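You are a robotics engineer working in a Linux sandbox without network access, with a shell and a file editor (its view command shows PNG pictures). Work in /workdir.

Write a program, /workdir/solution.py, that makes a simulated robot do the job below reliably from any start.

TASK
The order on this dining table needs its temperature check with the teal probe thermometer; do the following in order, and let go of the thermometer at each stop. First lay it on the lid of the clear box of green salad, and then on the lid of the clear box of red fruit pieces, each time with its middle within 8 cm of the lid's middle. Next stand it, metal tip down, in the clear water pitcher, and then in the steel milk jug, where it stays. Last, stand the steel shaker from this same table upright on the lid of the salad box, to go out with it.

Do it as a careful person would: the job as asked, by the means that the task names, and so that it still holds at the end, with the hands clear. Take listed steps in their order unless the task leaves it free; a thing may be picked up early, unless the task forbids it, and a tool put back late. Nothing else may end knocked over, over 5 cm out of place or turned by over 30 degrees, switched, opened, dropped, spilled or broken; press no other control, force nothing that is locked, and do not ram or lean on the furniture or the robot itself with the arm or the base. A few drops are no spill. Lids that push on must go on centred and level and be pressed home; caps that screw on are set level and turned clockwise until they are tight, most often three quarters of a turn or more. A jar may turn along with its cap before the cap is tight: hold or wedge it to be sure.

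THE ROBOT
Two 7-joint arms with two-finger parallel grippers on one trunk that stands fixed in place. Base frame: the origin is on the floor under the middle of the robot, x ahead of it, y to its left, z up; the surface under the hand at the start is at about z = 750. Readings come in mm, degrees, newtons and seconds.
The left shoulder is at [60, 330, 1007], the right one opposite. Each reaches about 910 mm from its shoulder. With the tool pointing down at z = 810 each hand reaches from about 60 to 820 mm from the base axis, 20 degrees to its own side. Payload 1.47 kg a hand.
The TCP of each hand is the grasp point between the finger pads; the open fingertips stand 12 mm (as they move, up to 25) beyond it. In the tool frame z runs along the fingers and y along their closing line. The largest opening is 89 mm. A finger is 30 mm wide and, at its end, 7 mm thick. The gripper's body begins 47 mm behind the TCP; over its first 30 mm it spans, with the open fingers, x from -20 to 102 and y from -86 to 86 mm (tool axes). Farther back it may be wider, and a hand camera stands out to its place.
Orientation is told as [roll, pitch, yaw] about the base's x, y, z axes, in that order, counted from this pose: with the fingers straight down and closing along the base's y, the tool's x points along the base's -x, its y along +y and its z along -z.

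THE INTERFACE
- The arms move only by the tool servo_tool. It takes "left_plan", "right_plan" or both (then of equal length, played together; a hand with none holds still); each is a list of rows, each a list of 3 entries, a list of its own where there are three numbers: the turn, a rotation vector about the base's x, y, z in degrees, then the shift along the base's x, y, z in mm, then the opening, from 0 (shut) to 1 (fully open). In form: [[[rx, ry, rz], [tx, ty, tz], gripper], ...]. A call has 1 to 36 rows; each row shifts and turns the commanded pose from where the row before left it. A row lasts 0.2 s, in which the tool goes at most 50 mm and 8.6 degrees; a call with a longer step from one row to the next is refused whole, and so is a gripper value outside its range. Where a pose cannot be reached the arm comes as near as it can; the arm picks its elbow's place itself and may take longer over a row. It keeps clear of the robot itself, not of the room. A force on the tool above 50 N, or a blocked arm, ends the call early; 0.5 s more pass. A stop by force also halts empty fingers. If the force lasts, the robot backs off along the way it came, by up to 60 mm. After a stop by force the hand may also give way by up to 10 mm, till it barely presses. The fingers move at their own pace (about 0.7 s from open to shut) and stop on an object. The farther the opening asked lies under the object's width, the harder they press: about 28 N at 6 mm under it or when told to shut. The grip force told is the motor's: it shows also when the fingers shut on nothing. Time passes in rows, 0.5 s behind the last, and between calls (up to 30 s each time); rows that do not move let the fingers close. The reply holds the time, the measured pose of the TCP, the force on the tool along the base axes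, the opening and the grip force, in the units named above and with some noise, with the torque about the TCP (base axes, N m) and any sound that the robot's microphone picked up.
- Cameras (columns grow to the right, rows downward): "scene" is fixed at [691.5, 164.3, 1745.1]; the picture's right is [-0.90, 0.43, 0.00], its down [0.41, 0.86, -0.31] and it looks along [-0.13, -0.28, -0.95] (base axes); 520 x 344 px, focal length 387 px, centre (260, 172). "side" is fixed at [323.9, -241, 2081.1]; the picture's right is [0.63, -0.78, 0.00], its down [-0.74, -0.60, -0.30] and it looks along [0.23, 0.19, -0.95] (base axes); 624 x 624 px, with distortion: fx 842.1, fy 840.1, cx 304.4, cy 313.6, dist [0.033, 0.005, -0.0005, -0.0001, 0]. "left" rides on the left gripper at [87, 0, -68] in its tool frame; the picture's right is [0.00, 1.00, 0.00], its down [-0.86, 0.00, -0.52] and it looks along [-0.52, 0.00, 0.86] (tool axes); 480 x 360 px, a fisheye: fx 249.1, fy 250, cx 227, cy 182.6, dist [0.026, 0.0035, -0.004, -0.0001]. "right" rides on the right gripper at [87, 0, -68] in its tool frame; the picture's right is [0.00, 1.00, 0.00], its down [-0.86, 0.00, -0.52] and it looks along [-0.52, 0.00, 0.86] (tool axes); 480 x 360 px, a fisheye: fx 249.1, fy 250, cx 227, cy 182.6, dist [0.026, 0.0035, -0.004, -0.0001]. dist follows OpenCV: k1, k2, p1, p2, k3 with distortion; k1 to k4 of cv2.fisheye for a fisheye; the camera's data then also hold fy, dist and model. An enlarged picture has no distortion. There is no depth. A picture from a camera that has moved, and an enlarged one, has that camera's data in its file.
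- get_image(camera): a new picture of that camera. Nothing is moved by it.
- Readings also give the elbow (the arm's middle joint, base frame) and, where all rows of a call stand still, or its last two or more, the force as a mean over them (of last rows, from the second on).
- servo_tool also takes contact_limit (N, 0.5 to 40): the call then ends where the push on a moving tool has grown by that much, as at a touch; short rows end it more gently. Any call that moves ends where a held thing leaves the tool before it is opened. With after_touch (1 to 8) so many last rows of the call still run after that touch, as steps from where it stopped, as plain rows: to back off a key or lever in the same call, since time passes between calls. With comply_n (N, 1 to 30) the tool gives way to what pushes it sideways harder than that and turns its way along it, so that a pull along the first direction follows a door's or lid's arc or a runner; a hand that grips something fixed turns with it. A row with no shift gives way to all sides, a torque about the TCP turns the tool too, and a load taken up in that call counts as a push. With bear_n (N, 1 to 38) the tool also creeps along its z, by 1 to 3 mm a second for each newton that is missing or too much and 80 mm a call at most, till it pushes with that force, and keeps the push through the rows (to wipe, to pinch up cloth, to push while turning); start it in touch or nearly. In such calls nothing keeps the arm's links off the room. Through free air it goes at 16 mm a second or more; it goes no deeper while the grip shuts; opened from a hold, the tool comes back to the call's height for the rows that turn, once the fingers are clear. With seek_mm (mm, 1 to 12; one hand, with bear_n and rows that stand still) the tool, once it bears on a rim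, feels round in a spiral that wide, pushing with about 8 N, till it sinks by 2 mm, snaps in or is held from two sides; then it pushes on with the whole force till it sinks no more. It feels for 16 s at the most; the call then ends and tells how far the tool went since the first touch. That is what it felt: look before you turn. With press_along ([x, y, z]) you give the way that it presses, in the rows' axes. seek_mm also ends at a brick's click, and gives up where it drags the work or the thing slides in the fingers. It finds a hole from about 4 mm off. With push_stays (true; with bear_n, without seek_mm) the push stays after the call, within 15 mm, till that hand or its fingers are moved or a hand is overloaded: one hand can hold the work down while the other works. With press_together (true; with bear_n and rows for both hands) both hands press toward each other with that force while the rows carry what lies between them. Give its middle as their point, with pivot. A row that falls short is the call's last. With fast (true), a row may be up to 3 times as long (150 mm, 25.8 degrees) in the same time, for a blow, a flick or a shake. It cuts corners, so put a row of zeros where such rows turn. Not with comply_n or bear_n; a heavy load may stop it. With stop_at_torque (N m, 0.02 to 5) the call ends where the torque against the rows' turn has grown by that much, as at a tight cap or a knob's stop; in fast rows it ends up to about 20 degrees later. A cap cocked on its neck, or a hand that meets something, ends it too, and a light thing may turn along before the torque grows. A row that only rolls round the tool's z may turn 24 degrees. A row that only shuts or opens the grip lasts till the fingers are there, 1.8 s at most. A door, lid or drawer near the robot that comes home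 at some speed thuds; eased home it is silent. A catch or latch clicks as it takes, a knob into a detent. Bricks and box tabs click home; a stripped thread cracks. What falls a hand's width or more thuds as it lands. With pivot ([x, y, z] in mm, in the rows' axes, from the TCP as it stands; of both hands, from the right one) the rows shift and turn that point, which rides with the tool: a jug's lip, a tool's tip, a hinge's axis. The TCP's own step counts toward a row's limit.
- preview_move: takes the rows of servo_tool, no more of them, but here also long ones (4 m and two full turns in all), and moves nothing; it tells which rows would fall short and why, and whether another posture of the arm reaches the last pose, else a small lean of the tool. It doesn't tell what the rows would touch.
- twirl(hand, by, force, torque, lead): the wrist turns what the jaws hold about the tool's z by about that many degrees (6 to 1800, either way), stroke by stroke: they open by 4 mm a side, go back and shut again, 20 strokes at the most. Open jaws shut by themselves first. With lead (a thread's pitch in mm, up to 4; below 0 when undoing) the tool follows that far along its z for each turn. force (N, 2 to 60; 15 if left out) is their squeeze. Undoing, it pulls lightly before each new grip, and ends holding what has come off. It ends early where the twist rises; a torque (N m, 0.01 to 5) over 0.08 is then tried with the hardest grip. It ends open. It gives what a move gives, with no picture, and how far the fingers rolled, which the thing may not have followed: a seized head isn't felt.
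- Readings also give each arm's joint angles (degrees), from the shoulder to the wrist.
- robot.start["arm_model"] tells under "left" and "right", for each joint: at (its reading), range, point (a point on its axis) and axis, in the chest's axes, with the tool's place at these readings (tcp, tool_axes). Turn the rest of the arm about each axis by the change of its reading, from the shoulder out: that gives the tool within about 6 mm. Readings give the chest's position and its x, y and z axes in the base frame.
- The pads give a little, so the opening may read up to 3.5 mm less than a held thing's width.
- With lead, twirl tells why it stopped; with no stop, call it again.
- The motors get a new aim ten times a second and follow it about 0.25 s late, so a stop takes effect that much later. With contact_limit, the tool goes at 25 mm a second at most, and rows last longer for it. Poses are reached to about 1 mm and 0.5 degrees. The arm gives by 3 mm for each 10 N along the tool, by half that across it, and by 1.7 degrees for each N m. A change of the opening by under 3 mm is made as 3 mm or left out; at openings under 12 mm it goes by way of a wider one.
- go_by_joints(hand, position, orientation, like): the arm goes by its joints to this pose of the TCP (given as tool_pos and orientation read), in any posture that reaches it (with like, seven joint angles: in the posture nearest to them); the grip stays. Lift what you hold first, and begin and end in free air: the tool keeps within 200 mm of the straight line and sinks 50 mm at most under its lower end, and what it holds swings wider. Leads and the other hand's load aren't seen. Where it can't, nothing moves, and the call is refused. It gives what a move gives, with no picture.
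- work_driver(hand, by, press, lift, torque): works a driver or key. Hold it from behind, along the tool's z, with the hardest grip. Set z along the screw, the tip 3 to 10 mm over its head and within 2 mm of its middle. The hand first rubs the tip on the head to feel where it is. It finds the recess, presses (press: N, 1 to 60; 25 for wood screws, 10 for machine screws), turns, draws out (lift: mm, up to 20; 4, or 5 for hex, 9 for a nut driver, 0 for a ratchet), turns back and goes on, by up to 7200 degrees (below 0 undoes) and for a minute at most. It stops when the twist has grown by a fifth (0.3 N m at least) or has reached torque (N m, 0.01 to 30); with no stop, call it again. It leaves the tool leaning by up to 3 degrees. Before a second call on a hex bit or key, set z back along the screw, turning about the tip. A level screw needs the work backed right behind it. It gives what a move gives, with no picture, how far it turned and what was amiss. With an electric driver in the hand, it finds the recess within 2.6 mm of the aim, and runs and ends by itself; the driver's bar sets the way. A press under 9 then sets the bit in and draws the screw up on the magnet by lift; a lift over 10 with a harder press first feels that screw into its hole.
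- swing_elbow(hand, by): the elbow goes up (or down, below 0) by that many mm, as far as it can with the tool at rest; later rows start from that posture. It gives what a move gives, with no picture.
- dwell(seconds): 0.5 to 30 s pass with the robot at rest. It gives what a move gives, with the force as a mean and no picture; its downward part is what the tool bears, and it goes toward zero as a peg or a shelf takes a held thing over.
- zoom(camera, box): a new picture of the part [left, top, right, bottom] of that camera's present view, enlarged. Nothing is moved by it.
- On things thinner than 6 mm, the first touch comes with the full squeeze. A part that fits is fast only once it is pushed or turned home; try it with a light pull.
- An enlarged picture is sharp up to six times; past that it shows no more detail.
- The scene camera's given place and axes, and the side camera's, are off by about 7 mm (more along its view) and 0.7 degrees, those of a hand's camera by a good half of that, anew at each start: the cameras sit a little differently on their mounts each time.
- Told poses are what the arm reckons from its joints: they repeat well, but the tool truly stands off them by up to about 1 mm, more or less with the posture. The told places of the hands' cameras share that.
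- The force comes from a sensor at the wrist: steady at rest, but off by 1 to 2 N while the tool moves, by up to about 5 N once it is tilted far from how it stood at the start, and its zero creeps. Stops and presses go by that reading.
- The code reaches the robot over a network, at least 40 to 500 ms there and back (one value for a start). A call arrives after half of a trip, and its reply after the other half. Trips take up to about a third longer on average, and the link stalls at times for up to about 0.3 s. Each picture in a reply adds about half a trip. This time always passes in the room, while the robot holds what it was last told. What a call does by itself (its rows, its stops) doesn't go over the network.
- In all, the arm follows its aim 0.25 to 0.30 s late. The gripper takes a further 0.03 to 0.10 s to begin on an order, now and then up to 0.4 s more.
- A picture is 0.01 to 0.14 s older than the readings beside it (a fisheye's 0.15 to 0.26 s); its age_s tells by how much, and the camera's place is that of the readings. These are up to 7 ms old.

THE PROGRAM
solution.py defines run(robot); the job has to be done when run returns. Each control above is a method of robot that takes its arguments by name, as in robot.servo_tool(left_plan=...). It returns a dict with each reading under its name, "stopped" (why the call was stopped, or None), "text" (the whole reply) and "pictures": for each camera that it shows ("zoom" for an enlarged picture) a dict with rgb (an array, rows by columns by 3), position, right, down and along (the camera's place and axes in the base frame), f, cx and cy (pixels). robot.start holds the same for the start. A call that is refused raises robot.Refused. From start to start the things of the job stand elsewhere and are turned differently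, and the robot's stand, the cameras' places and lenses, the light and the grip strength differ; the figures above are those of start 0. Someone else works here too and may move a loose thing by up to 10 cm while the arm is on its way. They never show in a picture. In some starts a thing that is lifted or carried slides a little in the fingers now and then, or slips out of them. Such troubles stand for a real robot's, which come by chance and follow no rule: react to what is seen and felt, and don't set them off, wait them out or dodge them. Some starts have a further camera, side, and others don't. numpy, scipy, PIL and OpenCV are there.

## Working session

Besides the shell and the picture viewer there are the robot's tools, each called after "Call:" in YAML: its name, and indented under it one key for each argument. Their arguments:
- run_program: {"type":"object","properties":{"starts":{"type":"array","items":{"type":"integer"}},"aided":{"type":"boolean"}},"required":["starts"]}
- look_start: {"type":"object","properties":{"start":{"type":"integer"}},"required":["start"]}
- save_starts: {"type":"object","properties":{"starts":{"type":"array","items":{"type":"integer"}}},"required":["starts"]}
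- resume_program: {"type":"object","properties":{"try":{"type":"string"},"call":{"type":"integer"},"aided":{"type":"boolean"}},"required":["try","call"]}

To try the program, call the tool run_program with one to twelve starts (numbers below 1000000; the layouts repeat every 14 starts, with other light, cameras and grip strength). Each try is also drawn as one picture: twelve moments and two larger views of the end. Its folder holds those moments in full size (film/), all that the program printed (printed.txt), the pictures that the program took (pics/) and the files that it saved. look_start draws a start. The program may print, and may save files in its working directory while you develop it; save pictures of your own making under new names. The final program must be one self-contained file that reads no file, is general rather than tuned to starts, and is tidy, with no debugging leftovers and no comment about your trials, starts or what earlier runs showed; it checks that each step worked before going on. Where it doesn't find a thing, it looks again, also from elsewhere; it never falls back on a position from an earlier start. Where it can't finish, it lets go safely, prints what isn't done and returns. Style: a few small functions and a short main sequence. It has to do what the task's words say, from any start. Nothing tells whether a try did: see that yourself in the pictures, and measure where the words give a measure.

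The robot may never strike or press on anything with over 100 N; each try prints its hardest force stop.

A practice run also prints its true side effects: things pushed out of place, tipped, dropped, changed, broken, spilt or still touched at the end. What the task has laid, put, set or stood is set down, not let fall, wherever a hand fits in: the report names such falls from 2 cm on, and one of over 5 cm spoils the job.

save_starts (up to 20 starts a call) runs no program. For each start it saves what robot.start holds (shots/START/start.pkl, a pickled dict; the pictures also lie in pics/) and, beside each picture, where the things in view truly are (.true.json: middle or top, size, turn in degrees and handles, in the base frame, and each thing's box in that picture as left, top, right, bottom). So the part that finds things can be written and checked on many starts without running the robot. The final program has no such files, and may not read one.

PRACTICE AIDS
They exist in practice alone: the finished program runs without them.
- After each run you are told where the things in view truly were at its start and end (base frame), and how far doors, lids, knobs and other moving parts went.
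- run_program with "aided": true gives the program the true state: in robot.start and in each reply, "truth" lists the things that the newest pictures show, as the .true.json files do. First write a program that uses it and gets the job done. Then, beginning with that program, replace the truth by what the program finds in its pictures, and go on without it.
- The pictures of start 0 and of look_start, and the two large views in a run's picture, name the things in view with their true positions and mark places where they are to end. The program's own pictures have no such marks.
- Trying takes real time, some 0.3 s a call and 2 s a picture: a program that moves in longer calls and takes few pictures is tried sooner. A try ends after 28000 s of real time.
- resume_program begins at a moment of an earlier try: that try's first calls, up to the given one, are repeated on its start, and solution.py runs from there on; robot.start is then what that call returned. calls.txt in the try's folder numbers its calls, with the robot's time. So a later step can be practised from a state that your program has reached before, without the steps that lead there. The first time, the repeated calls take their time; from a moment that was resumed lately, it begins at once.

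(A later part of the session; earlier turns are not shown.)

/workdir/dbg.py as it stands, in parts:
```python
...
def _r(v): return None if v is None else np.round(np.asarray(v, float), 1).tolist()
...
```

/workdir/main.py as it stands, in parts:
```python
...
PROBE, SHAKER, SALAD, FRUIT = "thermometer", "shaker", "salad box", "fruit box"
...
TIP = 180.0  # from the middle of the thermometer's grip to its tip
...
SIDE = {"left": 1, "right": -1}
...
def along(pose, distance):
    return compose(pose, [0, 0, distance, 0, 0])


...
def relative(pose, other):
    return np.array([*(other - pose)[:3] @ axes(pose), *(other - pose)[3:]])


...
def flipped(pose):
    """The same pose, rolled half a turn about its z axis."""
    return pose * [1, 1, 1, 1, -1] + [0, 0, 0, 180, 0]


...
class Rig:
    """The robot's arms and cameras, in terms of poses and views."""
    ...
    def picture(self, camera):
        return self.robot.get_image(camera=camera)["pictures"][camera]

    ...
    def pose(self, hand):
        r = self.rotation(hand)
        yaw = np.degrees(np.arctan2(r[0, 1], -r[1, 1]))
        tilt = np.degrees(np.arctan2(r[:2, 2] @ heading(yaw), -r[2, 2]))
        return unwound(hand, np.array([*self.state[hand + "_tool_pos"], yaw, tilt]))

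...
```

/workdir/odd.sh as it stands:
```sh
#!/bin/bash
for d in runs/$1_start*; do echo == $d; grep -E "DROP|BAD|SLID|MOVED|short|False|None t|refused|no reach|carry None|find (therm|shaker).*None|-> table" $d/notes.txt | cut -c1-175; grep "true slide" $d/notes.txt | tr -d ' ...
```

Call:
run_program:
  starts: [100,101,102,103,104,105,106,107,108,109,110,111]

```text
start 100: the program ran to its end; ended at 320 s after 155 calls; force stops 0; side effects: none; picture: runs/015_start100/film.png
truly, at the start (base frame, mm): probe thermometer middle [408.0, -43.0, 760.0], turned -6.0 degrees; salad box middle [572.0, 67.0, 780.0], turned 68.0 degrees; fruit box middle [380.0, 123.0, 780.0], turned -56.0 degrees; oregano shaker middle [440.0, 330.0, 815.0], turned 0.0 degrees; water pitcher middle [540.0, -229.0, 830.0], turned 0.0 degrees
truly, at the end (base frame, mm): probe thermometer middle [744.0, 148.0, 859.0], turned 180.0 degrees; salad box middle [572.0, 67.0, 780.0], turned 68.0 degrees; fruit box middle [380.0, 123.0, 780.0], turned -56.0 degrees; oregano shaker middle [571.0, 65.0, 875.0], turned -22.0 degrees; water pitcher middle [540.0, -229.0, 830.0], turned 0.0 degrees

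start 101: the program ran to its end; ended at 391 s after 170 calls; force stops 0; side effects: none; picture: runs/015_start101/film.png
truly, at the start (base frame, mm): probe thermometer middle [315.0, -222.0, 760.0], turned 95.0 degrees; salad box middle [748.0, 107.0, 780.0], turned 48.0 degrees; fruit box middle [417.0, 84.0, 780.0], turned 115.0 degrees; oregano shaker middle [390.0, 280.0, 815.0], turned 0.0 degrees; water pitcher middle [490.0, -279.0, 830.0], turned 0.0 degrees; milk jug middle [657.0, -163.0, 825.0], turned -1.0 degrees
truly, at the end (base frame, mm): probe thermometer middle [651.0, -129.0, 859.0], turned 138.0 degrees; salad box middle [748.0, 107.0, 780.0], turned 48.0 degrees; fruit box middle [417.0, 84.0, 780.0], turned 115.0 degrees; water pitcher top [490.0, -250.0, 754.0], turned -100.0 degrees; oregano shaker middle [753.0, 108.0, 875.0], turned -112.0 degrees; water pitcher middle [490.0, -279.0, 830.0], turned 0.0 degrees

start 102: the program ran to its end; ended at 288 s after 148 calls; force stops 0; side effects: none; picture: runs/015_start102/film.png
truly, at the start (base frame, mm): probe thermometer middle [378.0, -152.0, 760.0], turned -111.0 degrees; salad box middle [676.0, 75.0, 780.0], turned -155.0 degrees; fruit box middle [534.0, 20.0, 780.0], turned 88.0 degrees; oregano shaker middle [440.0, 230.0, 815.0], turned 0.0 degrees; water pitcher middle [540.0, -329.0, 830.0], turned 0.0 degrees
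truly, at the end (base frame, mm): probe thermometer middle [715.0, -158.0, 859.0], turned 175.0 degrees; salad box middle [676.0, 75.0, 780.0], turned -155.0 degrees; fruit box middle [534.0, 20.0, 780.0], turned 88.0 degrees; water pitcher top [538.0, -298.0, 754.0], turned -101.0 degrees; oregano shaker middle [677.0, 75.0, 875.0], turned -5.0 degrees; water pitcher middle [537.0, -327.0, 830.0], turned -1.0 degrees

start 103: the program ran to its end; ended at 355 s after 151 calls; force stops 0; side effects: none; picture: runs/015_start103/film.png
truly, at the start (base frame, mm): probe thermometer middle [464.0, -211.0, 760.0], turned 0.0 degrees; salad box middle [512.0, -32.0, 780.0], turned -122.0 degrees; fruit box middle [358.0, 105.0, 780.0], turned 178.0 degrees; oregano shaker middle [440.0, 230.0, 815.0], turned 0.0 degrees; water pitcher middle [540.0, -329.0, 830.0], turned 0.0 degrees
truly, at the end (base frame, mm): probe thermometer middle [818.0, -118.0, 859.0], turned -171.0 degrees; salad box middle [512.0, -32.0, 780.0], turned -122.0 degrees; fruit box middle [358.0, 105.0, 780.0], turned 178.0 degrees; water pitcher top [540.0, -300.0, 754.0], turned -100.0 degrees; oregano shaker middle [514.0, -29.0, 875.0], turned -30.0 degrees; water pitcher middle [540.0, -329.0, 830.0], turned 0.0 degrees

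start 104: the program ran to its end; ended at 337 s after 169 calls; force stops 0; side effects: none; picture: runs/015_start104/film.png
truly, at the start (base frame, mm): probe thermometer middle [410.0, -175.0, 760.0], turned 92.0 degrees; salad box middle [687.0, 56.0, 780.0], turned 117.0 degrees; fruit box middle [375.0, 42.0, 780.0], turned -139.0 degrees; water pitcher top [540.0, -300.0, 754.0], turned -100.0 degrees; oregano shaker middle [440.0, 230.0, 815.0], turned 0.0 degrees; water pitcher middle [540.0, -329.0, 830.0], turned 0.0 degrees
truly, at the end (base frame, mm): probe thermometer middle [725.0, -185.0, 859.0], turned 173.0 degrees; salad box middle [687.0, 56.0, 780.0], turned 117.0 degrees; fruit box middle [375.0, 42.0, 780.0], turned -139.0 degrees; oregano shaker middle [688.0, 55.0, 875.0], turned -32.0 degrees; water pitcher middle [540.0, -329.0, 830.0], turned 0.0 degrees

start 105: the program ran to its end; ended at 526 s after 236 calls; force stops 0; side effects: none; picture: runs/015_start105/film.png
truly, at the start (base frame, mm): probe thermometer middle [460.0, -42.0, 760.0], turned -85.0 degrees; salad box middle [661.0, 113.0, 780.0], turned 103.0 degrees; fruit box middle [350.0, 112.0, 780.0], turned -102.0 degrees; water pitcher top [490.0, -250.0, 754.0], turned -100.0 degrees; oregano shaker middle [390.0, 280.0, 815.0], turned 0.0 degrees; water pitcher middle [490.0, -279.0, 830.0], turned 0.0 degrees; milk jug middle [598.0, -83.0, 825.0], turned 11.0 degrees
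truly, at the end (base frame, mm): probe thermometer middle [584.0, -51.0, 859.0], turned 148.0 degrees; salad box middle [661.0, 113.0, 780.0], turned 103.0 degrees; fruit box middle [350.0, 112.0, 780.0], turned -102.0 degrees; water pitcher top [490.0, -250.0, 754.0], turned -100.0 degrees; oregano shaker middle [660.0, 113.0, 875.0], turned -21.0 degrees; water pitcher middle [490.0, -279.0, 830.0], turned 0.0 degrees

start 106: the program ran to its end; ended at 1014 s after 436 calls; force stops 0; side effects: none; picture: runs/015_start106/film.png
truly, at the start (base frame, mm): probe thermometer middle [492.0, -8.0, 760.0], turned 5.0 degrees; salad box middle [587.0, 184.0, 780.0], turned 138.0 degrees; fruit box middle [402.0, 164.0, 780.0], turned 118.0 degrees; water pitcher top [490.0, -200.0, 754.0], turned -100.0 degrees; oregano shaker middle [390.0, 330.0, 815.0], turned 0.0 degrees; water pitcher middle [490.0, -229.0, 830.0], turned 0.0 degrees; milk jug middle [731.0, -11.0, 825.0], turned 120.0 degrees
truly, at the end (base frame, mm): probe thermometer middle [670.0, -5.0, 900.0], turned 150.0 degrees; salad box middle [587.0, 184.0, 780.0], turned 138.0 degrees; fruit box middle [402.0, 164.0, 780.0], turned 118.0 degrees; oregano shaker middle [390.0, 330.0, 815.0], turned 0.0 degrees; water pitcher middle [490.0, -228.0, 830.0], turned 0.0 degrees
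Stopped: the thermometer doesn't stay at the milk jug. Not done: thermometer to the milk jug, shaker to the salad box

start 107: the program ran to its end; ended at 326 s after 154 calls; force stops 0; side effects: none; picture: runs/015_start107/film.png
truly, at the start (base frame, mm): probe thermometer middle [410.0, -54.0, 760.0], turned 15.0 degrees; salad box middle [631.0, 166.0, 780.0], turned 131.0 degrees; fruit box middle [365.0, 172.0, 780.0], turned 62.0 degrees; oregano shaker middle [440.0, 330.0, 815.0], turned 0.0 degrees; water pitcher middle [540.0, -229.0, 830.0], turned 0.0 degrees; milk jug middle [693.0, -65.0, 825.0], turned -11.0 degrees
truly, at the end (base frame, mm): probe thermometer middle [691.0, -31.0, 859.0], turned 152.0 degrees; salad box middle [631.0, 166.0, 780.0], turned 131.0 degrees; fruit box middle [365.0, 172.0, 780.0], turned 62.0 degrees; oregano shaker middle [633.0, 165.0, 875.0], turned -20.0 degrees; water pitcher middle [540.0, -229.0, 830.0], turned 0.0 degrees

start 108: the program ran to its end; ended at 328 s after 169 calls; force stops 0; side effects: none; picture: runs/015_start108/film.png
truly, at the start (base frame, mm): probe thermometer middle [404.0, -125.0, 760.0], turned 103.0 degrees; salad box middle [563.0, 66.0, 780.0], turned -89.0 degrees; fruit box middle [374.0, 91.0, 780.0], turned 66.0 degrees; water pitcher top [540.0, -300.0, 754.0], turned -100.0 degrees; oregano shaker middle [440.0, 230.0, 815.0], turned 0.0 degrees; water pitcher middle [540.0, -329.0, 830.0], turned 0.0 degrees
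truly, at the end (base frame, mm): probe thermometer middle [734.0, -145.0, 859.0], turned -179.0 degrees; salad box middle [563.0, 66.0, 780.0], turned -89.0 degrees; fruit box middle [374.0, 91.0, 780.0], turned 66.0 degrees; water pitcher top [540.0, -300.0, 754.0], turned -100.0 degrees; oregano shaker middle [567.0, 68.0, 875.0], turned -13.0 degrees; water pitcher middle [540.0, -329.0, 830.0], turned 0.0 degrees

start 109: the program ran to its end; ended at 540 s after 251 calls; force stops 0; side effects: none; picture: runs/015_start109/film.png
truly, at the start (base frame, mm): probe thermometer middle [481.0, -76.0, 760.0], turned -180.0 degrees; salad box middle [726.0, 67.0, 780.0], turned -10.0 degrees; fruit box middle [393.0, 81.0, 780.0], turned 125.0 degrees; oregano shaker middle [440.0, 230.0, 815.0], turned 0.0 degrees; water pitcher middle [540.0, -329.0, 830.0], turned 0.0 degrees
truly, at the end (base frame, mm): probe thermometer middle [822.0, -93.0, 859.0], turned -180.0 degrees; salad box middle [726.0, 67.0, 780.0], turned -10.0 degrees; fruit box middle [393.0, 81.0, 780.0], turned 125.0 degrees; oregano shaker middle [730.0, 71.0, 875.0], turned 55.0 degrees; water pitcher middle [540.0, -328.0, 830.0], turned 0.0 degrees

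start 110: the program ran to its end; ended at 323 s after 168 calls; force stops 0; side effects: none; picture: runs/015_start110/film.png
truly, at the start (base frame, mm): probe thermometer middle [460.0, -138.0, 760.0], turned -76.0 degrees; salad box middle [639.0, 139.0, 780.0], turned 73.0 degrees; fruit box middle [413.0, 53.0, 780.0], turned -173.0 degrees; water pitcher top [590.0, -250.0, 754.0], turned -100.0 degrees; oregano shaker middle [490.0, 280.0, 815.0], turned 0.0 degrees; water pitcher middle [590.0, -279.0, 830.0], turned 0.0 degrees
truly, at the end (base frame, mm): probe thermometer middle [707.0, -96.0, 859.0], turned 151.0 degrees; salad box middle [639.0, 139.0, 780.0], turned 73.0 degrees; fruit box middle [413.0, 53.0, 780.0], turned -173.0 degrees; oregano shaker middle [641.0, 141.0, 875.0], turned -20.0 degrees; water pitcher middle [590.0, -278.0, 830.0], turned 0.0 degrees

start 111: the program ran to its end; ended at 300 s after 149 calls; force stops 0; side effects: none; picture: runs/015_start111/film.png
truly, at the start (base frame, mm): probe thermometer middle [312.0, -4.0, 760.0], turned -85.0 degrees; salad box middle [603.0, 82.0, 780.0], turned 132.0 degrees; fruit box middle [446.0, 31.0, 780.0], turned -108.0 degrees; water pitcher top [490.0, -300.0, 754.0], turned -100.0 degrees; oregano shaker middle [390.0, 230.0, 815.0], turned 0.0 degrees; water pitcher middle [490.0, -329.0, 830.0], turned 0.0 degrees; milk jug middle [755.0, -101.0, 825.0], turned -5.0 degrees
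truly, at the end (base frame, mm): probe thermometer middle [750.0, -73.0, 859.0], turned -168.0 degrees; salad box middle [603.0, 82.0, 780.0], turned 132.0 degrees; fruit box middle [446.0, 31.0, 780.0], turned -108.0 degrees; water pitcher top [490.0, -300.0, 754.0], turned -100.0 degrees; oregano shaker middle [604.0, 77.0, 875.0], turned -21.0 degrees; water pitcher middle [490.0, -329.0, 830.0], turned 0.0 degrees
```

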